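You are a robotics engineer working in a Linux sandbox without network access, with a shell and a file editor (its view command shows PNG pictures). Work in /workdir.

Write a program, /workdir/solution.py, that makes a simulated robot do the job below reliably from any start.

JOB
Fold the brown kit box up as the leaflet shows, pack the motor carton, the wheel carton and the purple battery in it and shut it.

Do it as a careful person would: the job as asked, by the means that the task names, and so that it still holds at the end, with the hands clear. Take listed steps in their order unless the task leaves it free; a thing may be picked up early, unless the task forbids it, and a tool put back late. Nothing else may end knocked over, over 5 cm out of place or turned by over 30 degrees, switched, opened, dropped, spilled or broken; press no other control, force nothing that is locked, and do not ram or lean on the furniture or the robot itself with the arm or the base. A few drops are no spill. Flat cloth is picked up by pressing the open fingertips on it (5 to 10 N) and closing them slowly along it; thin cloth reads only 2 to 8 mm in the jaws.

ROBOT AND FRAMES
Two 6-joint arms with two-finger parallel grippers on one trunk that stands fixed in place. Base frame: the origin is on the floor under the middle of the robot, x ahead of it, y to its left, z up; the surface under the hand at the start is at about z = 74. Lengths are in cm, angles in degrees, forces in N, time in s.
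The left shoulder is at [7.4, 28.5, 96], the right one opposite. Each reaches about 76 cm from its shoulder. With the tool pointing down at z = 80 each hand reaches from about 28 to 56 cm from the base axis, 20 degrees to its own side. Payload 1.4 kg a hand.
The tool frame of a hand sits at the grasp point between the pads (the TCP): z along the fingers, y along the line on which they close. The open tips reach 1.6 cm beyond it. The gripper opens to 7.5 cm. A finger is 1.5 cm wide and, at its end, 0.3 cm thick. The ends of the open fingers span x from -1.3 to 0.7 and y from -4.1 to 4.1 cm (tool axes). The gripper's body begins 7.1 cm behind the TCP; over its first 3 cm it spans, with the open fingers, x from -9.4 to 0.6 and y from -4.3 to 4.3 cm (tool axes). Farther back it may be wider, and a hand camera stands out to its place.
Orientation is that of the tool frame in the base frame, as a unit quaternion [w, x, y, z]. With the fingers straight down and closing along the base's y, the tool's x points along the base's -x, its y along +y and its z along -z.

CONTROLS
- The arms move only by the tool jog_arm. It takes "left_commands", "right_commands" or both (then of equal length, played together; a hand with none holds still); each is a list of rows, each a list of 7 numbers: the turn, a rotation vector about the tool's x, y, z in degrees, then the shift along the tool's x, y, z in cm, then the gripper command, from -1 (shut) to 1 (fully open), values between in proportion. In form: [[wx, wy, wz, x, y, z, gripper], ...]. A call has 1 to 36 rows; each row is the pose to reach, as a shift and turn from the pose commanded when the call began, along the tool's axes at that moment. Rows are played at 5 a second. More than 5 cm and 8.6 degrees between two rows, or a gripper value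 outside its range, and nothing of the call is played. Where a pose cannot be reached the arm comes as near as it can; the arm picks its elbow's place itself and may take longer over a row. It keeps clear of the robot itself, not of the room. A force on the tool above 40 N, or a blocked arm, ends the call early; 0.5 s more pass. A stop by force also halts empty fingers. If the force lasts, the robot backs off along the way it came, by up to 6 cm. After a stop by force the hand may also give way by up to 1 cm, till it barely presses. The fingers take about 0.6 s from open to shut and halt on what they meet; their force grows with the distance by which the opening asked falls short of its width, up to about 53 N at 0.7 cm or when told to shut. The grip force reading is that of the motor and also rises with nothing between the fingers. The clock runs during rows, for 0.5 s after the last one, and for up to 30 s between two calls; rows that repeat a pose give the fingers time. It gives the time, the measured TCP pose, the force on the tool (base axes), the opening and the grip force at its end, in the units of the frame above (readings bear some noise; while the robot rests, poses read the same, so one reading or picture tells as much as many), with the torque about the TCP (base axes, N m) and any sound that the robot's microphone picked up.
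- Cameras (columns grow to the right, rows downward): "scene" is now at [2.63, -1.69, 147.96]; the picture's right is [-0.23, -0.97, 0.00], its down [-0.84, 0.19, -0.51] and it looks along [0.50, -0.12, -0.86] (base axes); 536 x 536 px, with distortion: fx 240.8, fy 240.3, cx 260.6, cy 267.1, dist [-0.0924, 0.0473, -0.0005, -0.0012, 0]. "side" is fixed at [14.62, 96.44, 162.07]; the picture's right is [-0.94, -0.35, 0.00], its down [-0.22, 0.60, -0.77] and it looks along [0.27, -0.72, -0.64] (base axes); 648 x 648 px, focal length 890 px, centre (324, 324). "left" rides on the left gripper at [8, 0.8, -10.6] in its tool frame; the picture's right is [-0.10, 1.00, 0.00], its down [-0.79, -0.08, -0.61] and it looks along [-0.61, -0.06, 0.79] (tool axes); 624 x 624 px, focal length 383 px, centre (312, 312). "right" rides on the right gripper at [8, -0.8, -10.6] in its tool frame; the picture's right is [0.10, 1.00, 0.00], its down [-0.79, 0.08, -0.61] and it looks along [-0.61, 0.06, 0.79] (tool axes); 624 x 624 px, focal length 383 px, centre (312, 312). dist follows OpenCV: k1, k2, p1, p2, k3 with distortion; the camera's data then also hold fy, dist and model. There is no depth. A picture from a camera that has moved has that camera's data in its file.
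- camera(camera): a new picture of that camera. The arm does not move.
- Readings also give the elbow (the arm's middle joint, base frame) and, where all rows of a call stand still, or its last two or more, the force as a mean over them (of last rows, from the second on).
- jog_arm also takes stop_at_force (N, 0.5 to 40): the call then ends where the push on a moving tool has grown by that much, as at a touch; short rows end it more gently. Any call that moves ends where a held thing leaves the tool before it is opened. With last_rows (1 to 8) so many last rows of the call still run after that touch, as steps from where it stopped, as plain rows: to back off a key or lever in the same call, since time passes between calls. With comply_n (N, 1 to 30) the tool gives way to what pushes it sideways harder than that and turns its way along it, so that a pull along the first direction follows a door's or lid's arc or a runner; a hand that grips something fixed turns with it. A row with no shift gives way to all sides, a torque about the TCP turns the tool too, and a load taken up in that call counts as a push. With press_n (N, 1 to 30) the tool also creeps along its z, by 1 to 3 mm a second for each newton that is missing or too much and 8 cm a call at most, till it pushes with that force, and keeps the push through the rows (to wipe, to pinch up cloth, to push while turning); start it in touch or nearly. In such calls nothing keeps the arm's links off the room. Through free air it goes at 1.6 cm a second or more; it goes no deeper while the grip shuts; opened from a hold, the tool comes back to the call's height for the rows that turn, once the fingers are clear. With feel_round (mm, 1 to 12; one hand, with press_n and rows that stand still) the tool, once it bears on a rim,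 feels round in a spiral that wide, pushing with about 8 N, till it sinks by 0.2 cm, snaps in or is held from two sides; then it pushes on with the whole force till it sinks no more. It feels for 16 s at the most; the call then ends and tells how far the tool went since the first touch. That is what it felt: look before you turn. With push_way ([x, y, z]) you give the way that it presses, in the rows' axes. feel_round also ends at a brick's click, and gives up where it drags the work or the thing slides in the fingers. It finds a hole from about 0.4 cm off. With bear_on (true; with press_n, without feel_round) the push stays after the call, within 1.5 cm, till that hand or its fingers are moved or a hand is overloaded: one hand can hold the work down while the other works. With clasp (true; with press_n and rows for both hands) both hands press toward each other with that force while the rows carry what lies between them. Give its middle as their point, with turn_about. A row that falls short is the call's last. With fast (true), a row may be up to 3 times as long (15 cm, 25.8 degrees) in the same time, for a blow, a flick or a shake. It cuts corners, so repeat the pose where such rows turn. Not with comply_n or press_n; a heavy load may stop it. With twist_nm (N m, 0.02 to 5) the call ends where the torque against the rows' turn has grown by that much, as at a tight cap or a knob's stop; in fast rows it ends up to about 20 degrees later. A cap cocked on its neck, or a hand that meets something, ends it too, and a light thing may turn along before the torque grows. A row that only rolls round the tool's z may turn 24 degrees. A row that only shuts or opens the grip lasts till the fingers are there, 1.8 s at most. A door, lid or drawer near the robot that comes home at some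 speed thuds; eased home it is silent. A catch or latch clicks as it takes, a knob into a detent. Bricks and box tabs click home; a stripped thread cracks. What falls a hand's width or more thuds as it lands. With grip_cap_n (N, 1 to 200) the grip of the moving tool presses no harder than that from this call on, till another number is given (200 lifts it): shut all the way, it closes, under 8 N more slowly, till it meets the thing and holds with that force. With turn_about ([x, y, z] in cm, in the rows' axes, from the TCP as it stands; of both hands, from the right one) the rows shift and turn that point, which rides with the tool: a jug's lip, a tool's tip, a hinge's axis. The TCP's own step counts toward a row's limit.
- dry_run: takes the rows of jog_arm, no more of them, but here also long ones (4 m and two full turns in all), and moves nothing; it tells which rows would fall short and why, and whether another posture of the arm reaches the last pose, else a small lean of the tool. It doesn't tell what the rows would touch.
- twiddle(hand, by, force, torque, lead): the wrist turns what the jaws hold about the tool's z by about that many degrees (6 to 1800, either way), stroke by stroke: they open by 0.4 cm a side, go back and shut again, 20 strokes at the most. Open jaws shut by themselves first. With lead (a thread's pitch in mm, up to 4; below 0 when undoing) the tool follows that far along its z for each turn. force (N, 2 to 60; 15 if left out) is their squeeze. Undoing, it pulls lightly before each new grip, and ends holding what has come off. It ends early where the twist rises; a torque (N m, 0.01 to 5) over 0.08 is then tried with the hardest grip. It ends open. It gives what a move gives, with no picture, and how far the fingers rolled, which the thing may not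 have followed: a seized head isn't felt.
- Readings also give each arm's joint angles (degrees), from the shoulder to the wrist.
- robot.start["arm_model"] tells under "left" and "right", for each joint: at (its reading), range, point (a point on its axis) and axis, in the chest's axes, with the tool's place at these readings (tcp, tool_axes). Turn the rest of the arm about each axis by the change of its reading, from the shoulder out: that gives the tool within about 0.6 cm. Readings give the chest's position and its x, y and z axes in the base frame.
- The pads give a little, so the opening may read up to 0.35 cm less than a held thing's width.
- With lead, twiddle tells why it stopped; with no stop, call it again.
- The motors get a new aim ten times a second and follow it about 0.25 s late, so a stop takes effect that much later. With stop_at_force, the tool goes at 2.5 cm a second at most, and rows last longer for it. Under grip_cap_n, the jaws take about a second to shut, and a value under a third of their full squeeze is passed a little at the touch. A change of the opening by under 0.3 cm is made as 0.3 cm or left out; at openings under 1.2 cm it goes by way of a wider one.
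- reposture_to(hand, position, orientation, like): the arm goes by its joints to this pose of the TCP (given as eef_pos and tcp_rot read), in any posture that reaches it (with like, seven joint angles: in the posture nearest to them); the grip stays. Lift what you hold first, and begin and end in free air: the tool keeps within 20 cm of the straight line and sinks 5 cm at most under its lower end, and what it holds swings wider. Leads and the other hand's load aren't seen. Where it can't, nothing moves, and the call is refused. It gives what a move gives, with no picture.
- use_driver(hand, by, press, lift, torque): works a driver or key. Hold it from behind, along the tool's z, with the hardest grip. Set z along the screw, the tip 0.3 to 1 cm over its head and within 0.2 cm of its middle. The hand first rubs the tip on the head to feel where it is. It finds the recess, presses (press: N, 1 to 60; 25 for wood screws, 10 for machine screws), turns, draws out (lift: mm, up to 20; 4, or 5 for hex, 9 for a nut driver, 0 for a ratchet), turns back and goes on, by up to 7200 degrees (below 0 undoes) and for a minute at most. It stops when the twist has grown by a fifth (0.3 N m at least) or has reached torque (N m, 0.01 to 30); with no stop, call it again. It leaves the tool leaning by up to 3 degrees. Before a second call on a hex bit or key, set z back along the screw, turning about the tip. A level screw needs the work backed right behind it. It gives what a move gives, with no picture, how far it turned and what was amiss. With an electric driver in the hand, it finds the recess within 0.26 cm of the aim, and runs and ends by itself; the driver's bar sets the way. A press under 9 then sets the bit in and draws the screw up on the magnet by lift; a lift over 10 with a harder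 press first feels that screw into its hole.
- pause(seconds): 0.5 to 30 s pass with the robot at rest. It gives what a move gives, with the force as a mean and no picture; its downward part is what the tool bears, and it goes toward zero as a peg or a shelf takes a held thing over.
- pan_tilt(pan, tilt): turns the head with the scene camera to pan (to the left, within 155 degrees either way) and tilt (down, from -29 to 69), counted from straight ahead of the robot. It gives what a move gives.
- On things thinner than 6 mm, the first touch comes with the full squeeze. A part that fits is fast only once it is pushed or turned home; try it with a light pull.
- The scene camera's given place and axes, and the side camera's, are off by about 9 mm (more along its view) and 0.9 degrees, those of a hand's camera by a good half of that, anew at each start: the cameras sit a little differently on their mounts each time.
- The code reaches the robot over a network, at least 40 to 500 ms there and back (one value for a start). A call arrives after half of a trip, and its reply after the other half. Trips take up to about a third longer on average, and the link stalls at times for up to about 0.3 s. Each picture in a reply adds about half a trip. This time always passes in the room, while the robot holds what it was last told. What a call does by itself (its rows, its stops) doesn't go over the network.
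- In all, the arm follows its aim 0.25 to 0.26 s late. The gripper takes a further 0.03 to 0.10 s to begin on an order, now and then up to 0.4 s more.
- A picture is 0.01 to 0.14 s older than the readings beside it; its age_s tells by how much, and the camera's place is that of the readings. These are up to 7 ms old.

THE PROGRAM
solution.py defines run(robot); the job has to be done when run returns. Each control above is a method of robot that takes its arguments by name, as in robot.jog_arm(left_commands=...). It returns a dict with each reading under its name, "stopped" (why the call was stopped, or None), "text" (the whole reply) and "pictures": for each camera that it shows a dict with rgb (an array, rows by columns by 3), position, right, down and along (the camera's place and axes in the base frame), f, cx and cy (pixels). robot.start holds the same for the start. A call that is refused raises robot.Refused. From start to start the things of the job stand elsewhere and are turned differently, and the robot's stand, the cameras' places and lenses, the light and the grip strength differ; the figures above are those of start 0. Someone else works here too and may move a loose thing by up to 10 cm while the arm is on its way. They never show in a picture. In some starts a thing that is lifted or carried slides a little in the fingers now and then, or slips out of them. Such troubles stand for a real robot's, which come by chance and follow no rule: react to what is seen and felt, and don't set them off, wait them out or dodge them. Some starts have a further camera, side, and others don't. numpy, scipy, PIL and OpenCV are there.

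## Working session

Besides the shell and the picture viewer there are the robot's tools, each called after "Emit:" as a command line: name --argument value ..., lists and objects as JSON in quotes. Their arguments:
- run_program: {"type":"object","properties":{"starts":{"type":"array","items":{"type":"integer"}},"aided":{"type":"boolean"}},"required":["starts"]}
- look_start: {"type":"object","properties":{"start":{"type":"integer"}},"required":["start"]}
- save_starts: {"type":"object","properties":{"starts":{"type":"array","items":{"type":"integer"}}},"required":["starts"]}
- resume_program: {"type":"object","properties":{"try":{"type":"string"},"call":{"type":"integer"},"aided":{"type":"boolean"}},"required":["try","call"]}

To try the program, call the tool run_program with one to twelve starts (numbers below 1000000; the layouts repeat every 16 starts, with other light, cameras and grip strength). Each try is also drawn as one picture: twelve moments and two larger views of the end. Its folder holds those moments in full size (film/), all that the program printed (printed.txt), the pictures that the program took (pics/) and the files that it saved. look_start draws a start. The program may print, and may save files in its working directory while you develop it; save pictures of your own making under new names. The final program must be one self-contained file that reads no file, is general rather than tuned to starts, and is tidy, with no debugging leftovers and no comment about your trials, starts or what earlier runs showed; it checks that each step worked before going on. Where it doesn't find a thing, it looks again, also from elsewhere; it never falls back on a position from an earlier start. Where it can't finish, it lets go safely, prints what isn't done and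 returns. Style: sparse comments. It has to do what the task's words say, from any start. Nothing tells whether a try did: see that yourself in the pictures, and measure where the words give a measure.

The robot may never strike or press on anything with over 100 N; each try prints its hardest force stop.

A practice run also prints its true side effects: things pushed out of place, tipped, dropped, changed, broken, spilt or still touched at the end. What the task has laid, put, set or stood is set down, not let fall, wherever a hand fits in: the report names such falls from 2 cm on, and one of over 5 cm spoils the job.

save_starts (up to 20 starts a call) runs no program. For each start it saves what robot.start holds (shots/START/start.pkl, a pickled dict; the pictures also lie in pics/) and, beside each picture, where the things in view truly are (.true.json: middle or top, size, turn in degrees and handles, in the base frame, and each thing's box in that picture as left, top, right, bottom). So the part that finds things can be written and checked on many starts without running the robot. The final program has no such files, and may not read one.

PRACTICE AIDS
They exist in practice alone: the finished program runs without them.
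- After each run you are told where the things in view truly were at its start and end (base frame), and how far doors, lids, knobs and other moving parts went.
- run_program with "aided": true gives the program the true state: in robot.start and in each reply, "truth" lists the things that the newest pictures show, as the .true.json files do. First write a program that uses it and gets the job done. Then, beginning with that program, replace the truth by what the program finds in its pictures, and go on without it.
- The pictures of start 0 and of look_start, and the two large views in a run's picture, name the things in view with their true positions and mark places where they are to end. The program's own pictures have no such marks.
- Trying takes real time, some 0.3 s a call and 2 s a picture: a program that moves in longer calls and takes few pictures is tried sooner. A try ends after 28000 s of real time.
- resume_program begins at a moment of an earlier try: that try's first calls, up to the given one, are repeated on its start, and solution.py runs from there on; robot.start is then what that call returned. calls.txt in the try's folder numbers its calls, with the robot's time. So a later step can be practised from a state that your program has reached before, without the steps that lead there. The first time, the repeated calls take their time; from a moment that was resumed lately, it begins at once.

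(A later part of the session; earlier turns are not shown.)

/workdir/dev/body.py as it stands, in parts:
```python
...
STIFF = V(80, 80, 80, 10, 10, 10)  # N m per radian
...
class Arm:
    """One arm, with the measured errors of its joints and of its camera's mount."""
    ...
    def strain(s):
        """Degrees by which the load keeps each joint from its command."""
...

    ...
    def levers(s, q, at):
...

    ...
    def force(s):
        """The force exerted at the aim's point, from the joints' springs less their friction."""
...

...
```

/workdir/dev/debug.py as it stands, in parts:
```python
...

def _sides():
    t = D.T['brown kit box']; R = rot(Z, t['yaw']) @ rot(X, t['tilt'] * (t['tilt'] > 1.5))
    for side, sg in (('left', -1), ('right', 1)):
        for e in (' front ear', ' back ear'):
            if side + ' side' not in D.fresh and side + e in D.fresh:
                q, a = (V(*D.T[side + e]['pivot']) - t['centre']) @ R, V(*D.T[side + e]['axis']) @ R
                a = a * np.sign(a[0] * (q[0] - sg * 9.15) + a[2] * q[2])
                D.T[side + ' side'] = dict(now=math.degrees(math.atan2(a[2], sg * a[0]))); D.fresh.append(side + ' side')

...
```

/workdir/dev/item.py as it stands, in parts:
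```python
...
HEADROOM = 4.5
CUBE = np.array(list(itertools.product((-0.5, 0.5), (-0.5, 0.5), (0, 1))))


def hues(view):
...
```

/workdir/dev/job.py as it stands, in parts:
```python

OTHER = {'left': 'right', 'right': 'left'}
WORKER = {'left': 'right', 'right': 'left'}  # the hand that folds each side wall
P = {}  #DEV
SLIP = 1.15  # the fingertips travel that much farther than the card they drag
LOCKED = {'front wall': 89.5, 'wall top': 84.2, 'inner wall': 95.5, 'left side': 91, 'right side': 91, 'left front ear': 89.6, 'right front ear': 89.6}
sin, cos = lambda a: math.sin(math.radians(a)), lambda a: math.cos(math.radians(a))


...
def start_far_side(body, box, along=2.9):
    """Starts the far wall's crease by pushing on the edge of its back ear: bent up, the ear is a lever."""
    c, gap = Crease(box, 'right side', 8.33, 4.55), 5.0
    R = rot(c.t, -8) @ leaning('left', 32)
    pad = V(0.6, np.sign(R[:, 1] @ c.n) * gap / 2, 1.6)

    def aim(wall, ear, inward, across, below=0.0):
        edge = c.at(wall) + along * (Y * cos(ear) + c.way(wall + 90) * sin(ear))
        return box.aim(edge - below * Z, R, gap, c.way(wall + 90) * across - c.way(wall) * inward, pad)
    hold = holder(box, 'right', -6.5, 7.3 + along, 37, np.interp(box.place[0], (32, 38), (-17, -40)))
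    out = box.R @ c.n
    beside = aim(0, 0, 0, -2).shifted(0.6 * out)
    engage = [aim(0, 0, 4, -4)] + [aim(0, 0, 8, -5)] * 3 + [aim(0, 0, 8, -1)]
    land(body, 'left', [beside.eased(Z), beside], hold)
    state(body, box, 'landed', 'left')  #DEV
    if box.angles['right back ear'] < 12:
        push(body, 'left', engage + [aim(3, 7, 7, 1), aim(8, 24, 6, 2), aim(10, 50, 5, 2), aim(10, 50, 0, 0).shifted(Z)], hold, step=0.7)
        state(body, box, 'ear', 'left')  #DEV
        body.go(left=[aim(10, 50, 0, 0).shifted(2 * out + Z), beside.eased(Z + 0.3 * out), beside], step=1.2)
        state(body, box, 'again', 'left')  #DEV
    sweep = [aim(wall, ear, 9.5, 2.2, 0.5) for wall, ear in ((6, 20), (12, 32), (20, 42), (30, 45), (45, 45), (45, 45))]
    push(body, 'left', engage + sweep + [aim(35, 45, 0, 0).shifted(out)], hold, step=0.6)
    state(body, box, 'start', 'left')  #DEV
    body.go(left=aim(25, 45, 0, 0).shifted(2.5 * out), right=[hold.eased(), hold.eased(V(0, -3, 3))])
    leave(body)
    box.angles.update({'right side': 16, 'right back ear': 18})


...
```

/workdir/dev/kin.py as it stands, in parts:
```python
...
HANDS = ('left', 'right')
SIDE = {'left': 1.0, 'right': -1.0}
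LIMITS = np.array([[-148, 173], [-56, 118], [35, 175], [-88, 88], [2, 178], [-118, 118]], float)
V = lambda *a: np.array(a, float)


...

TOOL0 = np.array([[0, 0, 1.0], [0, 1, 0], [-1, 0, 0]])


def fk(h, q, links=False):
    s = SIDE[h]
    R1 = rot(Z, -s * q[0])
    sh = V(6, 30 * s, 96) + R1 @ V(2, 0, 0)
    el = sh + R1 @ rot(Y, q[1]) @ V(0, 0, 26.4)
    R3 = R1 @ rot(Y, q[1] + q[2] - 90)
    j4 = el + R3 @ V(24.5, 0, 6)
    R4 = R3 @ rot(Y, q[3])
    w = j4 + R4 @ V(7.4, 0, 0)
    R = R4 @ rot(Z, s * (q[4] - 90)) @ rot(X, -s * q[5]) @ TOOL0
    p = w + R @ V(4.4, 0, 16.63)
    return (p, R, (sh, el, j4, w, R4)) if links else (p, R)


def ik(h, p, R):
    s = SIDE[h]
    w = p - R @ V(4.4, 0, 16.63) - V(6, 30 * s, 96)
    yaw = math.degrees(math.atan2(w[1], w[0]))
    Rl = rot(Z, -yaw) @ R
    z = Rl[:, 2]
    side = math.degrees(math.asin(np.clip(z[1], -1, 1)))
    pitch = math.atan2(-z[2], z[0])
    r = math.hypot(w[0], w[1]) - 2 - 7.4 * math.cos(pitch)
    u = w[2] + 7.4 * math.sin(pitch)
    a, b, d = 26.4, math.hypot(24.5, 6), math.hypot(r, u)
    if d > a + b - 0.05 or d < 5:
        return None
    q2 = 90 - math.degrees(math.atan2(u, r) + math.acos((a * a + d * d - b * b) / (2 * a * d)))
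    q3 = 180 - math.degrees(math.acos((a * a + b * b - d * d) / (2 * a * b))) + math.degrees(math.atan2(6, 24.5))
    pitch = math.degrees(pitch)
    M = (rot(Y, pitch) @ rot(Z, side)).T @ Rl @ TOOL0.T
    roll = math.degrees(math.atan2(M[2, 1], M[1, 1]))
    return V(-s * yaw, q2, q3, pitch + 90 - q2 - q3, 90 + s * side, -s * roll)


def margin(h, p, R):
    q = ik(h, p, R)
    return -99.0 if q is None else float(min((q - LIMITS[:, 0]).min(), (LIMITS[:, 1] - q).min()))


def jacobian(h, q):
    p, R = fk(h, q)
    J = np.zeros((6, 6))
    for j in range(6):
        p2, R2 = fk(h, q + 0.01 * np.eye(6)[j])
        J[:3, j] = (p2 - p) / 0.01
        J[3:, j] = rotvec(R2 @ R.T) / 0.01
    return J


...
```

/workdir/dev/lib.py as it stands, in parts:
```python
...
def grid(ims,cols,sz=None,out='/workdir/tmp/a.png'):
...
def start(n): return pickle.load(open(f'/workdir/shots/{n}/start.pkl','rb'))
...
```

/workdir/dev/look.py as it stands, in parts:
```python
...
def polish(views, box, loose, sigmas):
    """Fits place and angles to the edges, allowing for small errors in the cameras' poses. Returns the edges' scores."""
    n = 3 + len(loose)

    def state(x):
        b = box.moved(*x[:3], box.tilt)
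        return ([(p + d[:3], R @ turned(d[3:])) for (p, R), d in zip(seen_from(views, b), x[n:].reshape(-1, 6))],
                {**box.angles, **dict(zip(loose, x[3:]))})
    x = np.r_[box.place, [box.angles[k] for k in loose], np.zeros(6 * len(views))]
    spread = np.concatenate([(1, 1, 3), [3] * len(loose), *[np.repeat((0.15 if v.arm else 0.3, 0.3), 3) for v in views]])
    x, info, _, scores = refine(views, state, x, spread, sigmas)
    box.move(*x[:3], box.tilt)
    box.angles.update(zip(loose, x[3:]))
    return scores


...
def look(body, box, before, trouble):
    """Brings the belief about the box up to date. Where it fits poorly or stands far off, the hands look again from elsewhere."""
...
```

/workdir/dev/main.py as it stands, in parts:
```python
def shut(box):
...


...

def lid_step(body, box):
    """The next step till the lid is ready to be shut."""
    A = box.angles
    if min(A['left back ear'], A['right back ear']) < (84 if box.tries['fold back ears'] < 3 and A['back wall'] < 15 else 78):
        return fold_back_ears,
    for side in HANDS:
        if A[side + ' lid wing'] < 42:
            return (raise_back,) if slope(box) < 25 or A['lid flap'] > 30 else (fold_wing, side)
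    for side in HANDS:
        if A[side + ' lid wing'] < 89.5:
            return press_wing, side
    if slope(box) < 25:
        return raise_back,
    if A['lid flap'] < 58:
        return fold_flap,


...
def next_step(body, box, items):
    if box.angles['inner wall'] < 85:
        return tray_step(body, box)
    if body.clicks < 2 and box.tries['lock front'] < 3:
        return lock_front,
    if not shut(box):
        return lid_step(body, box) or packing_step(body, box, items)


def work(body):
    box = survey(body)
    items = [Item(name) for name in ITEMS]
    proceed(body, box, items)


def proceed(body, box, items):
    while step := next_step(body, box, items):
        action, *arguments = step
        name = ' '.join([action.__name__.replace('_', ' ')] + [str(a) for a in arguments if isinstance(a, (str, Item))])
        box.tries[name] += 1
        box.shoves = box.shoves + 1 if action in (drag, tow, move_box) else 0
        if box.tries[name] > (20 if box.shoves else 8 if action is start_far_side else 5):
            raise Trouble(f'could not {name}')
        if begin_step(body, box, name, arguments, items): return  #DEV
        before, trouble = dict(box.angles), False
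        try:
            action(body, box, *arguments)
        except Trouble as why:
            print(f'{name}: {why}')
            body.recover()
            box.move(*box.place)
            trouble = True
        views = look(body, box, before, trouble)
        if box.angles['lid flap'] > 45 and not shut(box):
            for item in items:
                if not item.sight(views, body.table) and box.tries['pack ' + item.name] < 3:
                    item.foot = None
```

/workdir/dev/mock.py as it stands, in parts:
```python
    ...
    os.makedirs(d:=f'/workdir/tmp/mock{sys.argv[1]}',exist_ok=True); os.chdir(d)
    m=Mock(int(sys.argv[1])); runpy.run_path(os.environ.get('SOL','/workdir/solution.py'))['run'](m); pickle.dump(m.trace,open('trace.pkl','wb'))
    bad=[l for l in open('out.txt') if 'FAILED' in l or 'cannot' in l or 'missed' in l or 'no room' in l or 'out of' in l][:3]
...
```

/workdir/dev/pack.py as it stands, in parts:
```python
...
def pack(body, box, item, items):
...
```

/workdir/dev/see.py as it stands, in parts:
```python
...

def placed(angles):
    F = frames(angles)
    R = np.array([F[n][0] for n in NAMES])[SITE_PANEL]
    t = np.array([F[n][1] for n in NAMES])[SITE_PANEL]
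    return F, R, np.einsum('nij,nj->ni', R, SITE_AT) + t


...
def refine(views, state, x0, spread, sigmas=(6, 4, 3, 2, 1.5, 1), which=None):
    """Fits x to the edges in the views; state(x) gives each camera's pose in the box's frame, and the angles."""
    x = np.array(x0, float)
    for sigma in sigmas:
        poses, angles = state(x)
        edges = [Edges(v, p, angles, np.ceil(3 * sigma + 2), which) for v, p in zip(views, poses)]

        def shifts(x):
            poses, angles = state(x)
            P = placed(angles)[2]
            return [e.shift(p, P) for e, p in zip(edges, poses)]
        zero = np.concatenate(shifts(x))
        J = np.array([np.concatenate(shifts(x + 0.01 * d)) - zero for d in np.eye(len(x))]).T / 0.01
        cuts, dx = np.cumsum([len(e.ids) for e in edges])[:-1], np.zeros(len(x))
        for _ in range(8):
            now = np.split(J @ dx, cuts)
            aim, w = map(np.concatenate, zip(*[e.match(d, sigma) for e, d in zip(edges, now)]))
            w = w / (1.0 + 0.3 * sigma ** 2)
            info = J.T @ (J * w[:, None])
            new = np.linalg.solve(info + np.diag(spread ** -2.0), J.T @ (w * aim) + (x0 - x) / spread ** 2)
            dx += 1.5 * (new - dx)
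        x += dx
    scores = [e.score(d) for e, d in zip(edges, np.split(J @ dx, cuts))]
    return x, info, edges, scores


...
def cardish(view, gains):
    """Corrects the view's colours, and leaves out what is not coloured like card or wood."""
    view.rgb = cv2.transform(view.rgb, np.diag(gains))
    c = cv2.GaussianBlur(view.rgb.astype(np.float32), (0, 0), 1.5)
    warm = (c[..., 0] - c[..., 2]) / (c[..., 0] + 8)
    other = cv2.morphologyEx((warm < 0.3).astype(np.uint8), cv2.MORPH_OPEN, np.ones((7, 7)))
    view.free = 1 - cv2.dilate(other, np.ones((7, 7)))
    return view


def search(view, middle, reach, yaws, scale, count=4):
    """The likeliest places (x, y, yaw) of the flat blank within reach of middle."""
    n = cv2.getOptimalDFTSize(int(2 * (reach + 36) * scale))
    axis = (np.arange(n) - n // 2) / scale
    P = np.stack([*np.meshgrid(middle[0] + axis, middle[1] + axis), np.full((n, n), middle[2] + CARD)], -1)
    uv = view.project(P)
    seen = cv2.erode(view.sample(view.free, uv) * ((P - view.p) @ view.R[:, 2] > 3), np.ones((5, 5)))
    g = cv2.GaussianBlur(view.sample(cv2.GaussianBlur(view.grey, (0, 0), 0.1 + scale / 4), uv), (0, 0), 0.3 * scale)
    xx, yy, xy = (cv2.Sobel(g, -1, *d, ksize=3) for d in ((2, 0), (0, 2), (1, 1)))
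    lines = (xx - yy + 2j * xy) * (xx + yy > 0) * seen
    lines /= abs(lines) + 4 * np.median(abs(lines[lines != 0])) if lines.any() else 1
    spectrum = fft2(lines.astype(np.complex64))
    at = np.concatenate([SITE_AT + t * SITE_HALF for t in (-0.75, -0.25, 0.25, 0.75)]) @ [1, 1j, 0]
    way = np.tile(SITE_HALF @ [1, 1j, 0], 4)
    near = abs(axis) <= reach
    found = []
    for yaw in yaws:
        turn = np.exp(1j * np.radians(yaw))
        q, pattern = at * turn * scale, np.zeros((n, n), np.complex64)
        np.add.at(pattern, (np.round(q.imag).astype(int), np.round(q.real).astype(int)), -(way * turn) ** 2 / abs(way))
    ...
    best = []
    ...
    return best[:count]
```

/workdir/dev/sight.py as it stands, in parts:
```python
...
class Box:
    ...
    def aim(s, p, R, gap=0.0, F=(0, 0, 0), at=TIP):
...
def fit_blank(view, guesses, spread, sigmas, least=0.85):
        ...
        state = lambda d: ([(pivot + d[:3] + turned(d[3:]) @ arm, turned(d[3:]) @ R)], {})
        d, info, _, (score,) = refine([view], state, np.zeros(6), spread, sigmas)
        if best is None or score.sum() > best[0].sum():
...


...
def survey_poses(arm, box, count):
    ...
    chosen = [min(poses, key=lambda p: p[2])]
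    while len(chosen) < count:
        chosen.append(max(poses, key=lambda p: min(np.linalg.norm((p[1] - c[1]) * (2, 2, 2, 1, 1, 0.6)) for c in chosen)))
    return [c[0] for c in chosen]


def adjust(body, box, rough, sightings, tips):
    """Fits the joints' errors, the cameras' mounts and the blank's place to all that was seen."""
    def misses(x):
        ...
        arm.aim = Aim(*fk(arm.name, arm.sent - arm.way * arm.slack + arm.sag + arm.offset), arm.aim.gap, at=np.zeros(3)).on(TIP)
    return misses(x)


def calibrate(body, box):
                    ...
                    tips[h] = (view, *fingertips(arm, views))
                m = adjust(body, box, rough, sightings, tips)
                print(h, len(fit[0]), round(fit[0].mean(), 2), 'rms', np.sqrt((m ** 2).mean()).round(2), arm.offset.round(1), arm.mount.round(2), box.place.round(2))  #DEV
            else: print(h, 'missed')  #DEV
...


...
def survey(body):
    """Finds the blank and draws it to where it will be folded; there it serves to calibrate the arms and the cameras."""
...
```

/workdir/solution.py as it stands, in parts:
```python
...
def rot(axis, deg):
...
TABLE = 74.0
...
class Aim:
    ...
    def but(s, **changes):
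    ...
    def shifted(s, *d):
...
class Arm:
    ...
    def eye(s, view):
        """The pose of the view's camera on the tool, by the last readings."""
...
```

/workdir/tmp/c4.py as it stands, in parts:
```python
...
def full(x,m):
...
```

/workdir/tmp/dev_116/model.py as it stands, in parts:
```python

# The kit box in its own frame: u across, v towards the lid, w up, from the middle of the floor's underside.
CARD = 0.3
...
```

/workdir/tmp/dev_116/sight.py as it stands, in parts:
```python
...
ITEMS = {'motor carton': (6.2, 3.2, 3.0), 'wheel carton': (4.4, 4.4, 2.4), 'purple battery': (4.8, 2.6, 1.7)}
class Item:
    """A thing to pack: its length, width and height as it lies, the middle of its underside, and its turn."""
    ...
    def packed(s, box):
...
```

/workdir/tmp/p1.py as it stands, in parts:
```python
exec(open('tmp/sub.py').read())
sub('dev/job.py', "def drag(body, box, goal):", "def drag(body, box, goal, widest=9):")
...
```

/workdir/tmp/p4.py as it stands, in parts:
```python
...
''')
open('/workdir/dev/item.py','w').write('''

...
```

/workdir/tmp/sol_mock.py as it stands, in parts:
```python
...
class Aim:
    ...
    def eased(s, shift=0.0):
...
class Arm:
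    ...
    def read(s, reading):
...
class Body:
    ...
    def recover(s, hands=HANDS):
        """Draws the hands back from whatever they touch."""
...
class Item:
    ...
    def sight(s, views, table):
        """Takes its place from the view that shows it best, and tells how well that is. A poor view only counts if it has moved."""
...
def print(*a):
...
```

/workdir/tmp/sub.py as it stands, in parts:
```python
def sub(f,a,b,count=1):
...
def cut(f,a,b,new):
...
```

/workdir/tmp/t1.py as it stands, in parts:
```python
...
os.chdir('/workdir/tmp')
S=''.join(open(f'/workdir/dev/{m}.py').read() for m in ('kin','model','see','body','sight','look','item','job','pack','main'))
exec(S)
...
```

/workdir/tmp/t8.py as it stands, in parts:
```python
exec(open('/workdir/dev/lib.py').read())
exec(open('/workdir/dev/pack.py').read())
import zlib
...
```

```bash
cd /workdir && python3 -c "import black" 2>&1 | tail -1; python3 -c "import yapf" 2>&1 | tail -1; python3 -c "import pyflakes" 2>&1 | tail -1; grep -n "margin(" dev/coll.py dev/mock.py dev/lib.py | head; grep -n "which" dev/*.py | grep -v "^dev/e[0-9]" | cut -c1-140 | head -12; cat dev/{kin,model,see,body,sight,look,item,job,pack,main}.py | grep -v '#DEV' | awk '{l=length($0); if(l>120)a++; if(l>130)b++; if(l>140)c++} END{print NR,a,b,c}'; cp -r dev dev_bak_157
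```

```text
ModuleNotFoundError: No module named 'black'
ModuleNotFoundError: No module named 'yapf'
ModuleNotFoundError: No module named 'pyflakes'
dev/body.py:68:        """Degrees by which the load keeps each joint from its command."""
dev/job.py:339:    """Rocks a light grip on the doubled wall, which draws the inner wall down, till both tabs have clicked."""
dev/job.py:493:    """The place and tilt of the box at which the left wrist can roll that wing; None if it stands about as well."""
dev/look.py:51:    """How well the views show the box with these angles, which may be arrays of guesses."""
dev/look.py:146:    """A place above the box from which the hand's camera looks along it."""
dev/see.py:40:    def __init__(s, view, pose, angles, reach, which=None):
dev/see.py:62:        if which is not None:
dev/see.py:63:            ok &= which
dev/see.py:109:def refine(views, state, x0, spread, sigmas=(6, 4, 3, 2, 1.5, 1), which=None):
dev/see.py:114:        edges = [Edges(v, p, angles, np.ceil(3 * sigma + 2), which) for v, p in zip(views, poses)]
dev/sight.py:188:        """How far the points keep from a wall at the table's end and from the leaflet, which leans back and is 27 cm high.
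1945 95 47 25
```

```bash
cd /workdir && cat > tmp/p2.py <<'EOF'
exec(open('tmp/sub.py').read())
import re
cut('dev/kin.py', "def margin(h, p, R):", "def jacobian", "")
sub('dev/kin.py', "V = lambda *a: np.array(a, float)\n", '''TOOL0 = np.array([[0, 0, 1.0], [0, 1, 0], [-1, 0, 0]])


def V(*values):
    return np.array(values, float)


def sin(degrees):
    return math.sin(math.radians(degrees))


def cos(degrees):
    return math.cos(math.radians(degrees))
''')
sub('dev/kin.py', "TOOL0 = np.array([[0, 0, 1.0], [0, 1, 0], [-1, 0, 0]])\n\n\ndef fk(h, q, links=False):\n", 'def fk(h, q, links=False):\n    """The pose of the TCP at these joint angles."""\n')
sub('dev/kin.py', "def ik(h, p, R):\n", 'def ik(h, p, R):\n    """The joint angles for this pose of the TCP, or None."""\n')
sub('dev/kin.py', "SIDE = {'left': 1.0, 'right': -1.0}\n", "OTHER = {'left': 'right', 'right': 'left'}\nSIDE = {'left': 1.0, 'right': -1.0}\n")
sub('dev/job.py', "OTHER = {'left': 'right', 'right': 'left'}\nWORKER = {'left': 'right', 'right': 'left'}  # the hand that folds each side wall\n", "")
sub('dev/job.py', "sin, cos = lambda a: math.sin(math.radians(a)), lambda a: math.cos(math.radians(a))\n", "")
t = open('dev/job.py').read().replace('WORKER[', 'OTHER['); open('dev/job.py', 'w').write(t)
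sub('dev/job.py', "beside.eased(Z + 0.3 * out), beside], step=1.2)", "beside.eased(Z + 0.3 * out), beside], step=1.2, rows=2)")
sub('dev/see.py', ", reach, which=None):", ", reach):")
sub('dev/see.py', "        if which is not None:\n            ok &= which\n", "")
sub('dev/see.py', "1.5, 1), which=None):", "1.5, 1)):")
sub('dev/see.py', "np.ceil(3 * sigma + 2), which)", "np.ceil(3 * sigma + 2))")
sub('dev/see.py', "np.ones((7, 7)))\n    return view\n", "np.ones((7, 7)))\n")
sub('dev/see.py', "def refine(views, state, x0, spread, sigmas=(6, 4, 3, 2, 1.5, 1)):", "def refine(views, state, x0, spread, sigmas):")
sub('dev/see.py', "    return x, info, edges, scores\n", "    return x, info, scores\n")
sub('dev/sight.py', "d, info, _, (score,) = refine", "d, info, (score,) = refine")
sub('dev/look.py', "x, info, _, scores = refine", "x, _, scores = refine")
sub('dev/sight.py', "                m = adjust(body, box, rough, sightings, tips)\n", "                adjust(body, box, rough, sightings, tips)\n")
sub('dev/sight.py', "'rms', np.sqrt((m ** 2).mean()).round(2), ", "")
sub('dev/sight.py', "    return misses(x)\n", "")
cut('dev/main.py', "def work(body):", "def proceed", "")
sub('dev/main.py', "def proceed(body, box, items):\n", 'def proceed(body, box, items):\n    """Takes the step that the state of the box calls for, looks at the result, and so on till the box is shut."""\n')
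open('dev/end.py', 'w').write('''

def undone(body, box, items):
    """The parts of the job that were not seen to be done."""
    if box is None:
        return ['folding', 'packing', 'shutting']
    parts = {'folding the walls': box.angles['inner wall'] > 85,
             'locking the tabs': body.clicks >= 2,
             'folding the lid': shut(box) or lid_step(box) is None,
             **{f'packing the {item}': item.packed(box) for item in items},
             'shutting the lid': shut(box)}
    return [part for part, done in parts.items() if not done]


def run(robot):
    body, box, items = Body(robot), None, [Item(name) for name in ITEMS]
    try:
        box = survey(body)
        proceed(body, box, items)
    except Exception as why:
        print(f'giving up: {why}')
        with contextlib.suppress(Trouble):
            body.recover()
    left = undone(body, box, items)
    print('not done: ' + ', '.join(left) if left else 'the box is folded, packed and shut')
''')
sub('dev/main.py', "def lid_step(body, box):", "def lid_step(box):")
sub('dev/main.py', "return lid_step(body, box) or", "return lid_step(box) or")
EOF
python3 tmp/p2.py
cat > tmp/tidy.py <<'EOF'
# renames s -> self in methods, wraps long lines; checks that the syntax tree stays the same
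import ast, io, sys, tokenize, textwrap, re
W = 120
def rename(src):
    tree, lines, spots = ast.parse(src), src.split('\n'), []
    for c in ast.walk(tree):
        if isinstance(c, ast.ClassDef):
            for f in c.body:
                if isinstance(f, ast.FunctionDef) and f.args.args and f.args.args[0].arg == 's':
                    spots.append((f.args.args[0].lineno, f.args.args[0].col_offset))
                    for n in ast.walk(f):
                        if isinstance(n, ast.Name) and n.id == 's':
                            assert isinstance(n.ctx, ast.Load), (f.name, n.lineno)
                            spots.append((n.lineno, n.col_offset))
    for l, c in sorted(set(spots), reverse=True):
        assert lines[l - 1][c] == 's'
        lines[l - 1] = lines[l - 1][:c] + 'self' + lines[l - 1][c + 1:]
    return '\n'.join(lines)
def breaks(src, row):
    out, stack, prev = [], [], None
    for t in tokenize.generate_tokens(io.StringIO(src).readline):
        if t.start[0] > row: break
        if t.start[0] == row and stack and prev and prev.end[0] == row and t.type not in (tokenize.NL, tokenize.COMMENT):
            kind = (0 if t.string in ('for', 'if', 'else') else 1 if prev.string == ',' and t.start[1] > prev.end[1] else 1.3 if t.string in ('and', 'or') else
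                    1.6 if t.string in '+-&|' and t.start[1] > prev.end[1] and t.line[t.end[1]] == ' ' else None)
            if kind is not None and t.string not in ')]}': out.append((len(stack), kind, t.start[1], stack[-1]))
        if t.type == tokenize.OP and t.string in '([{': stack.append(t.end[1])
        if t.type == tokenize.OP and t.string in ')]}': stack.pop()
        prev = t
    return out
def wrap(src, name):
    row = 0
    while row < len(src.split('\n')):
        lines = src.split('\n'); line = lines[row]; row += 1
        if len(line) <= W or '#DEV' in line: continue
        pad = line[:len(line) - len(line.lstrip())]
        if line.strip().startswith('"""') and line.endswith('"""'):
            lines[row - 1:row] = textwrap.wrap(line.strip(), W, initial_indent=pad, subsequent_indent=pad)
        else:
            ok = [(d + 0.3 * k + (len(line) - c + ind > W) * 1.5 + max(ind - 60, 0) / 20 + max(c, len(line) - c + ind) / 400, c, ind) for d, k, c, ind in breaks(src, row) if c <= W + 1 and c > ind + 8]
            if not ok or min(ok)[0] > 3.0:
                print(f'{name}:{row}: {line}'); continue
            _, c, ind = min(ok)
            lines[row - 1:row] = [line[:c].rstrip(), ' ' * ind + line[c:]]
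        src = '\n'.join(lines)
    return src
def dump(src):
    return re.sub(r'\\n +', ' ', ast.dump(ast.parse(src)))
for m in 'kin model see body sight look item job pack main end'.split():
    src = rename(open(f'dev/{m}.py').read()); new = wrap(src, m)
    assert dump(src) == dump(new), m
    open(f'dev/{m}.py', 'w').write(new)
EOF
python3 tmp/tidy.py
```

```text
model:26:         P[name + ' lid wing'] = ('lid', (s * 8.7, 0, s, 0), m([(8.7, 14.1), (9.8, 14.5), (11.4, 16.15), (12.65, 18.4), (12.65, 27.5), (8.7, 29.0)]))
sight:113:         chosen.append(max(poses, key=lambda p: min(np.linalg.norm((p[1] - c[1]) * (2, 2, 2, 1, 1, 0.6)) for c in chosen)))
sight:213:             return ((p[0] - x) / 3) ** 2 + ((p[1] - y) / 3.5) ** 2 + (((p[2] + 180) % 360 - 180) / 5) ** 2 + (short * (short + 1.5)).sum()
look:106:         guesses = dict(zip(names, (g.ravel() for g in np.meshgrid(*(np.r_[a, box.angles[n]] for a, n in zip(axes, names))))))
item:34:         return self.foot + np.array(list(itertools.product(*[np.linspace(-0.5, 0.5, 6)] * 2, [1]))) * self.size @ rot(Z, self.yaw).T
item:46:         P = np.stack(np.broadcast_arrays(*np.meshgrid(np.arange(table.edge - 2, 76, 0.25), np.arange(table.end - 3, 48, 0.25)), TABLE + 2), -1)
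item:88:             fits = [minimize(cost, x, (size,), 'Nelder-Mead', options=dict(initial_simplex=x + 0.8 * np.eye(4, 3), xatol=0.04, fatol=np.inf)) for x in starts]
job:612:         up = (back + 6, lid + 6, 13.5, 1), (50, 18, 12, 1), (55, 14, 6, 2), (60, 10, 1.5, 3.5), (74, 10, 0.8, 4), (90, 10, 0.8, 5.5), (90, 20, 3.5, 3), (90, 28, 7, 2.5)
pack:26:         cost = abs(side) * width ** 2 / 90 + abs(tilt - 22) / 14 + 0.2 * width + 2 * (width > 5.5) - spare + np.interp(lack, (-2, 0, 8, 200), (0, 0.5, 6, 40))
pack:97:         for aims, options in (held.shifted(7 * Z), {}), (down.shifted(7.5 * Z), {'by_joints': True}), ([down.shifted(Z), down.but(F=-3 * Z)], {'step': 0.8}):
```

```bash
cd /workdir && cat > tmp/p3.py <<'EOF'
exec(open('tmp/sub.py').read())
sub('dev/model.py', "m([(8.7, 14.1), (9.8, 14.5), (11.4, 16.15), (12.65, 18.4), (12.65, 27.5), (8.7, 29.0)]))", "\n                                 m([(8.7, 14.1), (9.8, 14.5), (11.4, 16.15), (12.65, 18.4), (12.65, 27.5), (8.7, 29)]))")
sub('dev/model.py', "(s * 8.7, 0, s, 0), \n", "(s * 8.7, 0, s, 0),\n")
sub('dev/sight.py', """    while len(chosen) < count:
        chosen.append(max(poses, key=lambda p: min(np.linalg.norm((p[1] - c[1]) * (2, 2, 2, 1, 1, 0.6)) for c in chosen)))
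""", """    novelty = lambda p: min(np.linalg.norm((p[1] - c[1]) * (2, 2, 2, 1, 1, 0.6)) for c in chosen)
    while len(chosen) < count:
        chosen.append(max(poses, key=novelty))
""")
sub('dev/sight.py', """            return ((p[0] - x) / 3) ** 2 + ((p[1] - y) / 3.5) ** 2 + (((p[2] + 180) % 360 - 180) / 5) ** 2 + (short * (short + 1.5)).sum()
""", """            away = V(p[0] - x, p[1] - y, (p[2] + 180) % 360 - 180) / (3, 3.5, 5)
            return away @ away + short @ (short + 1.5)
""")
sub('dev/look.py', """        guesses = dict(zip(names, (g.ravel() for g in np.meshgrid(*(np.r_[a, box.angles[n]] for a, n in zip(axes, names))))))
""", """        grids = np.meshgrid(*(np.r_[a, box.angles[n]] for a, n in zip(axes, names)))
        guesses = {n: grid.ravel() for n, grid in zip(names, grids)}
""")
sub('dev/item.py', """        return self.foot + np.array(list(itertools.product(*[np.linspace(-0.5, 0.5, 6)] * 2, [1]))) * self.size @ rot(Z, self.yaw).T
""", """        return self.foot + CUBE_TOP * self.size @ rot(Z, self.yaw).T
""")
sub('dev/item.py', "(0, 1))))\n", "(0, 1))))\nCUBE_TOP = np.array(list(itertools.product(*[np.linspace(-0.5, 0.5, 6)] * 2, [1])))\n")
sub('dev/item.py', """        P = np.stack(np.broadcast_arrays(*np.meshgrid(np.arange(table.edge - 2, 76, 0.25), np.arange(table.end - 3, 48, 0.25)), TABLE + 2), -1)
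""", """        P = level(np.arange(table.edge - 2, 76, 0.25), np.arange(table.end - 3, 48, 0.25), TABLE + 2)
""")
sub('dev/item.py', """            fits = [minimize(cost, x, (size,), 'Nelder-Mead', options=dict(initial_simplex=x + 0.8 * np.eye(4, 3), xatol=0.04, fatol=np.inf)) for x in starts]
""", """            options = lambda x: dict(initial_simplex=x + 0.8 * np.eye(4, 3), xatol=0.04, fatol=np.inf)
            fits = [minimize(cost, x, (size,), 'Nelder-Mead', options=options(x)) for x in starts]
""")
sub('dev/job.py', """        up = (back + 6, lid + 6, 13.5, 1), (50, 18, 12, 1), (55, 14, 6, 2), (60, 10, 1.5, 3.5), (74, 10, 0.8, 4), (90, 10, 0.8, 5.5), (90, 20, 3.5, 3), (90, 28, 7, 2.5)
""", """        up = ((back + 6, lid + 6, 13.5, 1), (50, 18, 12, 1), (55, 14, 6, 2), (60, 10, 1.5, 3.5), (74, 10, 0.8, 4),
              (90, 10, 0.8, 5.5), (90, 20, 3.5, 3), (90, 28, 7, 2.5))
""")
sub('dev/pack.py', " + 2 * (width > 5.5) - spare + np.interp(lack, (-2, 0, 8, 200), (0, 0.5, 6, 40))\n", " + 2 * (width > 5.5) - spare\n        cost += np.interp(lack, (-2, 0, 8, 200), (0, 0.5, 6, 40))\n")
sub('dev/pack.py', """    try:
        for aims, options in (held.shifted(7 * Z), {}), (down.shifted(7.5 * Z), {'by_joints': True}), ([down.shifted(Z), down.but(F=-3 * Z)], {'step': 0.8}):
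""", """    legs = ((held.shifted(7 * Z), {}), (down.shifted(7.5 * Z), {'by_joints': True}),
            ([down.shifted(Z), down.but(F=-3 * Z)], {'step': 0.8}))
    try:
        for aims, options in legs:
""")
sub('dev/see.py', "def placed(angles):\n", '''def plane(xs, ys, z):
    return np.stack(np.broadcast_arrays(*np.meshgrid(xs, ys), z), -1)


def placed(angles):
''')
sub('dev/item.py', "P = level(", "P = plane(")
sub('dev/see.py', "np.stack([*np.meshgrid(middle[0] + axis, middle[1] + axis), np.full((n, n), middle[2] + CARD)], -1)", "plane(middle[0] + axis, middle[1] + axis, middle[2] + CARD)")
sub('dev/sight.py', "np.stack(np.broadcast_arrays(*np.meshgrid(np.arange(12, 80, 0.5), self.ys), TABLE), -1)", "plane(np.arange(12, 80, 0.5), self.ys, TABLE)")
EOF
python3 tmp/p3.py && python3 tmp/tidy.py
cat > fin.py <<'EOF'
#!/usr/bin/env python3
import re, ast
HEAD = '''"""Folds the kit box, packs the two cartons and the battery in it, and shuts it.

The flat blank is found with the head camera and slid to where both hands reach it; there it also serves to calibrate
the arms and cameras. From then on a model of the box is fitted to new pictures after every step, and the next step is
chosen from what they show, so that one that has failed is done again. Lengths are in cm, angles in degrees, forces in N.
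"""
'''
TITLES = dict(model='The kit box in its own frame: u across, v towards the lid, w up, from the middle of the floor\'s underside', see='Edges in pictures', body='Moving the arms',
              sight='Finding the blank and calibrating', look='Reading the folds', item='Seeing the things to pack', job='Folding', pack='Packing', main='Choosing the steps')
out = HEAD
for m in 'kin model see body sight look item job pack main end'.split():
    t = ''.join(l for l in open(f'/workdir/dev/{m}.py') if '#DEV' not in l).strip('\n')
    if m == 'model': t = t.split('\n', 1)[1]
    out += ('' if m == 'kin' else '\n\n') + (f'# ---- {TITLES[m]}\n\n' if m in TITLES else '') + t + '\n'
out = re.sub(r'\n{4,}', '\n\n\n', out)
tree = ast.parse(out)
open('/workdir/solution.py', 'w').write(out); open('/workdir/final.py', 'w').write(out)
import builtins, symtable
top = symtable.symtable(out, 'f', 'exec'); defined = {s.get_name() for s in top.get_symbols() if s.is_assigned() or s.is_imported() or s.is_namespace()}
used = set()
def walk(t):
    for s in t.get_symbols():
        if s.is_referenced() and (s.is_global() or t is top): used.add(s.get_name())
        elif t is not top and t.get_type() == 'function' and s.is_local() and not s.is_referenced() and s.get_name() != '_' and not any(s.get_name() in [x.get_name() for x in c.get_symbols()] for c in t.get_children()): print('unused local', t.get_name(), s.get_name())
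    for c in t.get_children(): walk(c)
walk(top)
print('undefined', used - defined - set(dir(builtins)), 'unused', defined - used, 'lines', out.count('\n'), 'longest', max(map(len, out.split('\n'))))
attrs = {n.attr for n in ast.walk(tree) if isinstance(n, ast.Attribute) and isinstance(n.ctx, ast.Load)}
print('unused methods', [f.name for c in tree.body if isinstance(c, ast.ClassDef) for f in c.body if isinstance(f, ast.FunctionDef) and f.name not in attrs and f.name[:2] != '__'])
EOF
chmod +x fin.py; ./fin.py; ./mocks.sh 3 15 2>&1 | cut -c1-200 | tail
```

```text
unused local _sites parent
unused local _sites hinge
unused local sample self
unused local refine zero
unused local shifts P
unused local balance uv
unused local genexpr .0
unused local genexpr .0
unused local genexpr .0
unused local genexpr .0
unused local genexpr .0
unused local go hold
unused local go k
unused local go q0
unused local genexpr .0
unused local play k
unused local play numbers
unused local play p0
unused local play R0
unused local play i
unused local genexpr .0
unused local way_to goal
unused local way_to here
unused local genexpr .0
unused local genexpr .0
unused local genexpr .0
unused local line_maps usual
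unused local genexpr .0
unused local genexpr .0
unused local genexpr .0
unused local genexpr R
unused local sweep half
unused local sweep shown
unused local sweep fit
unused local sweep b
unused local genexpr .0
unused local seen_from box
unused local bend fit
unused local genexpr .0
unused local genexpr .0
unused local genexpr .0
unused local expectations before
unused local expectations trouble
unused local take_views box
unused local take_views x
unused local patch self
unused local genexpr .0
unused local best options
unused local genexpr .0
unused local genexpr .0
unused local drag R
unused local drag spot
unused local genexpr .0
unused local genexpr .0
unused local genexpr .0
unused local genexpr .0
unused local push press
unused local leave rise
unused local genexpr .0
unused local genexpr .0
unused local flatten c
unused local genexpr .0
unused local genexpr .0
unused local genexpr .0
unused local genexpr .0
unused local wing_place table
unused local aim share
unused local genexpr .0
undefined {'self'} unused {'run'} lines 2091 longest 121
unused methods ['force']
== 3 giving up: the table does not show
not done: folding, packing, shutting
mock ok 0
over 150;over 154;wing place left [38.  6.  0. 10. 96.  0.];wing place right [ 38.   6.  18.   0. 108.   0.];
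== 15 giving up: the table does not show
not done: folding, packing, shutting
mock ok 0
over 150;over 154;wing place left [41.  6. 18. 10. 96.  0.];wing place right [ 41.   6.  18.   0. 112. 112.];
```

```bash
cd /workdir && cat mocks.sh; python3 - <<'EOF'
import ast
src=open('final.py').read(); tree=ast.parse(src)
def chk(n, has):
    if isinstance(n,(ast.FunctionDef,ast.Lambda)): has = has or any(a.arg=='self' for a in n.args.args)
    if isinstance(n,ast.Name) and n.id=='self' and not has: print('bad self', n.lineno, src.split('\n')[n.lineno-1])
    for c in ast.iter_child_nodes(n): chk(c,has)
chk(tree,False)
for i,l in enumerate(src.split('\n')):
    if len(l)>120: print(i+1,l)
EOF
grep -n "def force" -A6 dev/body.py; grep -n "\.force()" dev/*.py | cut -c1-80 | head
```

```text
#!/bin/bash
one() { n=$1; { echo -n "== $n "; OMP_NUM_THREADS=1 OPENBLAS_NUM_THREADS=1 python3 dev/mock.py $n 2>&1 | cut -c1-150; grep -o 'wing place.*\]\|over 1..' tmp/mock$n/out.txt | uniq | tr '\n' ';'; echo; } | sed 's/arms.sent.plate.table.joint.endlag.items//' > tmp/m_$n.txt; }
export -f one; L=${@:-0 1 2 3 4 5 6 7 8 9 10 11 12 13 14 15}
cp solution.py tmp/sol_mock.py; export SOL=/workdir/tmp/sol_mock.py
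echo $L | tr ' ' '\n' | xargs -P 2 -I{} bash -c 'one {}'
for n in $L; do cat tmp/m_$n.txt; done > tmp/m.txt; grep -v '  near' tmp/m.txt | cut -c1-230
5 chosen from what they show, so that one that has failed is done again. Lengths are in cm, angles in degrees, forces in N.
150:    def force(self):
151-        """The force exerted at the aim's point, from the joints' springs less their friction."""
152-        torque = STIFF * np.radians(self.strain())
153-        w = 1 / (STIFF * np.radians(self.slack))
154-        return np.linalg.lstsq(self.levers(self.q, self.aim.at) * w[:, None], torque * w, rcond=None)[0]
155-
156-    def eye(self, view):
dev/debug.py:76:        msg += f" | {h[0]} {f(box.local(a.place()))} e {f((a.pla
dev/e29.py:41:                log.append(body.arm['left'].force().round(1) @ box
dev/e29.py:45:                log.append(body.arm['left'].force().round(1) @ box
```

```bash
cd /workdir && cat > tmp/p4.py <<'EOF'
exec(open('tmp/sub.py').read())
cut('dev/body.py', "    def force(self):", "    def eye(self", "")
sub('dev/debug.py', "def _sides():", '''def _force(self):
    torque = STIFF * np.radians(self.strain())
    w = 1 / (STIFF * np.radians(self.slack))
    return np.linalg.lstsq(self.levers(self.q, self.aim.at) * w[:, None], torque * w, rcond=None)[0]
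Arm.force = _force

def _sides():''')
sub('fin.py', "The flat blank is found with the head camera and slid to where both hands reach it; there it also serves to calibrate\nthe arms and cameras. From then on a model of the box is fitted to new pictures after every step, and the next step is\nchosen from what they show, so that one that has failed is done again. Lengths are in cm, angles in degrees, forces in N.",
 "The flat blank is found with the head camera and slid to where both hands reach it; there it also serves to calibrate\nthe arms and cameras. From then on a model of the box is fitted to new pictures after every step, and the next step is\nchosen from what they show, so that one that has failed is done again. Units: cm, degrees, N.")
cut('fin.py', "        elif t is not top", "    for c in t.get_children(): walk(c)", "")
EOF
python3 tmp/p4.py; ./fin.py; ./mk.py e54; ./mocks.sh 3 15 2>&1 | cut -c1-200 | tail
```

```text
unused local _sites parent
unused local _sites hinge
unused local sample self
unused local refine zero
unused local shifts P
unused local balance uv
unused local genexpr .0
unused local genexpr .0
unused local genexpr .0
unused local genexpr .0
unused local genexpr .0
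unused local go hold
unused local go k
unused local go q0
unused local genexpr .0
unused local play k
unused local play numbers
unused local play p0
unused local play R0
unused local play i
unused local genexpr .0
unused local way_to goal
unused local way_to here
unused local genexpr .0
unused local genexpr .0
unused local genexpr .0
unused local line_maps usual
unused local genexpr .0
unused local genexpr .0
unused local genexpr .0
unused local genexpr R
unused local sweep half
unused local sweep shown
unused local sweep fit
unused local sweep b
unused local genexpr .0
unused local seen_from box
unused local bend fit
unused local genexpr .0
unused local genexpr .0
unused local genexpr .0
unused local expectations before
unused local expectations trouble
unused local take_views box
unused local take_views x
unused local patch self
unused local genexpr .0
unused local best options
unused local genexpr .0
unused local genexpr .0
unused local drag R
unused local drag spot
unused local genexpr .0
unused local genexpr .0
unused local genexpr .0
unused local genexpr .0
unused local push press
unused local leave rise
unused local genexpr .0
unused local genexpr .0
unused local flatten c
unused local genexpr .0
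unused local genexpr .0
unused local genexpr .0
unused local genexpr .0
unused local wing_place table
unused local aim share
unused local genexpr .0
undefined {'self'} unused {'run'} lines 2085 longest 121
unused methods []
    reply = self.call('jog_arm', **commands, **options)
  File "/workdir/tmp/sol_mock.py", line 2109, in _logged
    r = _call(s, control, **kw)
  File "/workdir/tmp/sol_mock.py", line 558, in call
    reply = getattr(self.robot, control)(**arguments)
  File "/workdir/dev/mock.py", line 28, in jog_arm
    part=sys._getframe(3).f_locals['part']; hands=sys._getframe(3).f_locals['hands']; body=sys._getframe(3).f_locals['s']
                                                                                           ~~~~~~~~~~~~~~~~~~~~~~~~~^^^^^
KeyError: "local variable ''s'' is not defined"
Traceback (most recent call last):
  File "/workdir/tmp/p4.py", line 10, in <module>
    sub('fin.py', "The flat blank is found with the head camera and slid to where both hands reach it; there it also serves to calibrate\nthe arms and cameras. From then on a model of the box is fitted to new pictures after every step, and the next step is\nchosen from what they show, so that one that has failed is done again. Lengths are in cm, angles in degrees, forces in N.",
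    ~~~^^^^^^^^^^^^^^^^^^^^^^^^^^^^^^^^^^^^^^^^^^^^^^^^^^^^^^^^^^^^^^^^^^^^^^^^^^^^^^^^^^^^^^^^^^^^^^^^^^^^^^^^^^^^^^^^^^^^^^^^^^^^^^^^^^^^^^^^^^^^^^^^^^^^^^^^^^^^^^^^^^^^^^^^^^^^^^^^^^^^^^^^^^^^^^^^^^^^^^^^^^^^^^^^^^^^^^^^^^^^^^^^^^^^^^^^^^^^^^^^^^^^^^^^^^^^^^^^^^^^^^^^^^^^^^^^^^^^^^^^^^^^^^^^^^^^^^^^^^^^^^^^^^^^^^^^^^^^^^^^^^^^^^^^^^^^^^^^^^^^^^^^^^^^^^^^^^^^^^^^^^^^^^^^^^^^^^
  File "<string>", line 3, in sub
FileNotFoundError: [Errno 2] No such file or directory: '/workdir/dev/fin.py.py'
```

```bash
cd /workdir && cat tmp/sub.py; sed -i "s/f_locals\['s'\]/f_locals['self']/" dev/mock.py; python3 - <<'EOF'
t=open('fin.py').read()
t=t.replace("Lengths are in cm, angles in degrees, forces in N.","Units: cm, degrees, N.")
t=''.join(l for l in t.splitlines(True) if not l.startswith('        elif t is not top'))
open('fin.py','w').write(t)
EOF
./fin.py; ./mk.py e54; ./mocks.sh 3 15 2>&1 | cut -c1-200 | tail
```

```text
def sub(f,a,b,count=1):
    f='/workdir/dev/'+f+'.py' if '/' not in f else f
    s=open(f).read(); assert a in s,(f,a); assert s.count(a)==count,(f,a,s.count(a)); open(f,'w').write(s.replace(a,b))
def cut(f,a,b,new):
    f='/workdir/dev/'+f+'.py' if '/' not in f else f
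    s=open(f).read(); i=s.index(a); j=s.index(b,i+1) if b else len(s); open(f,'w').write(s[:i]+new+s[j:])
undefined {'self'} unused {'run'} lines 2085 longest 120
unused methods []
== 3 mock ok 813
over 150;over 154;wing place left [38.  6.  0. 10. 96.  0.];wing place right [ 38.   6.  18.   0. 108.   0.];
== 15 mock ok 900
over 150;over 154;wing place left [41.  6. 18. 10. 96.  0.];wing place right [ 41.   6.  18.   0. 112. 112.];
```

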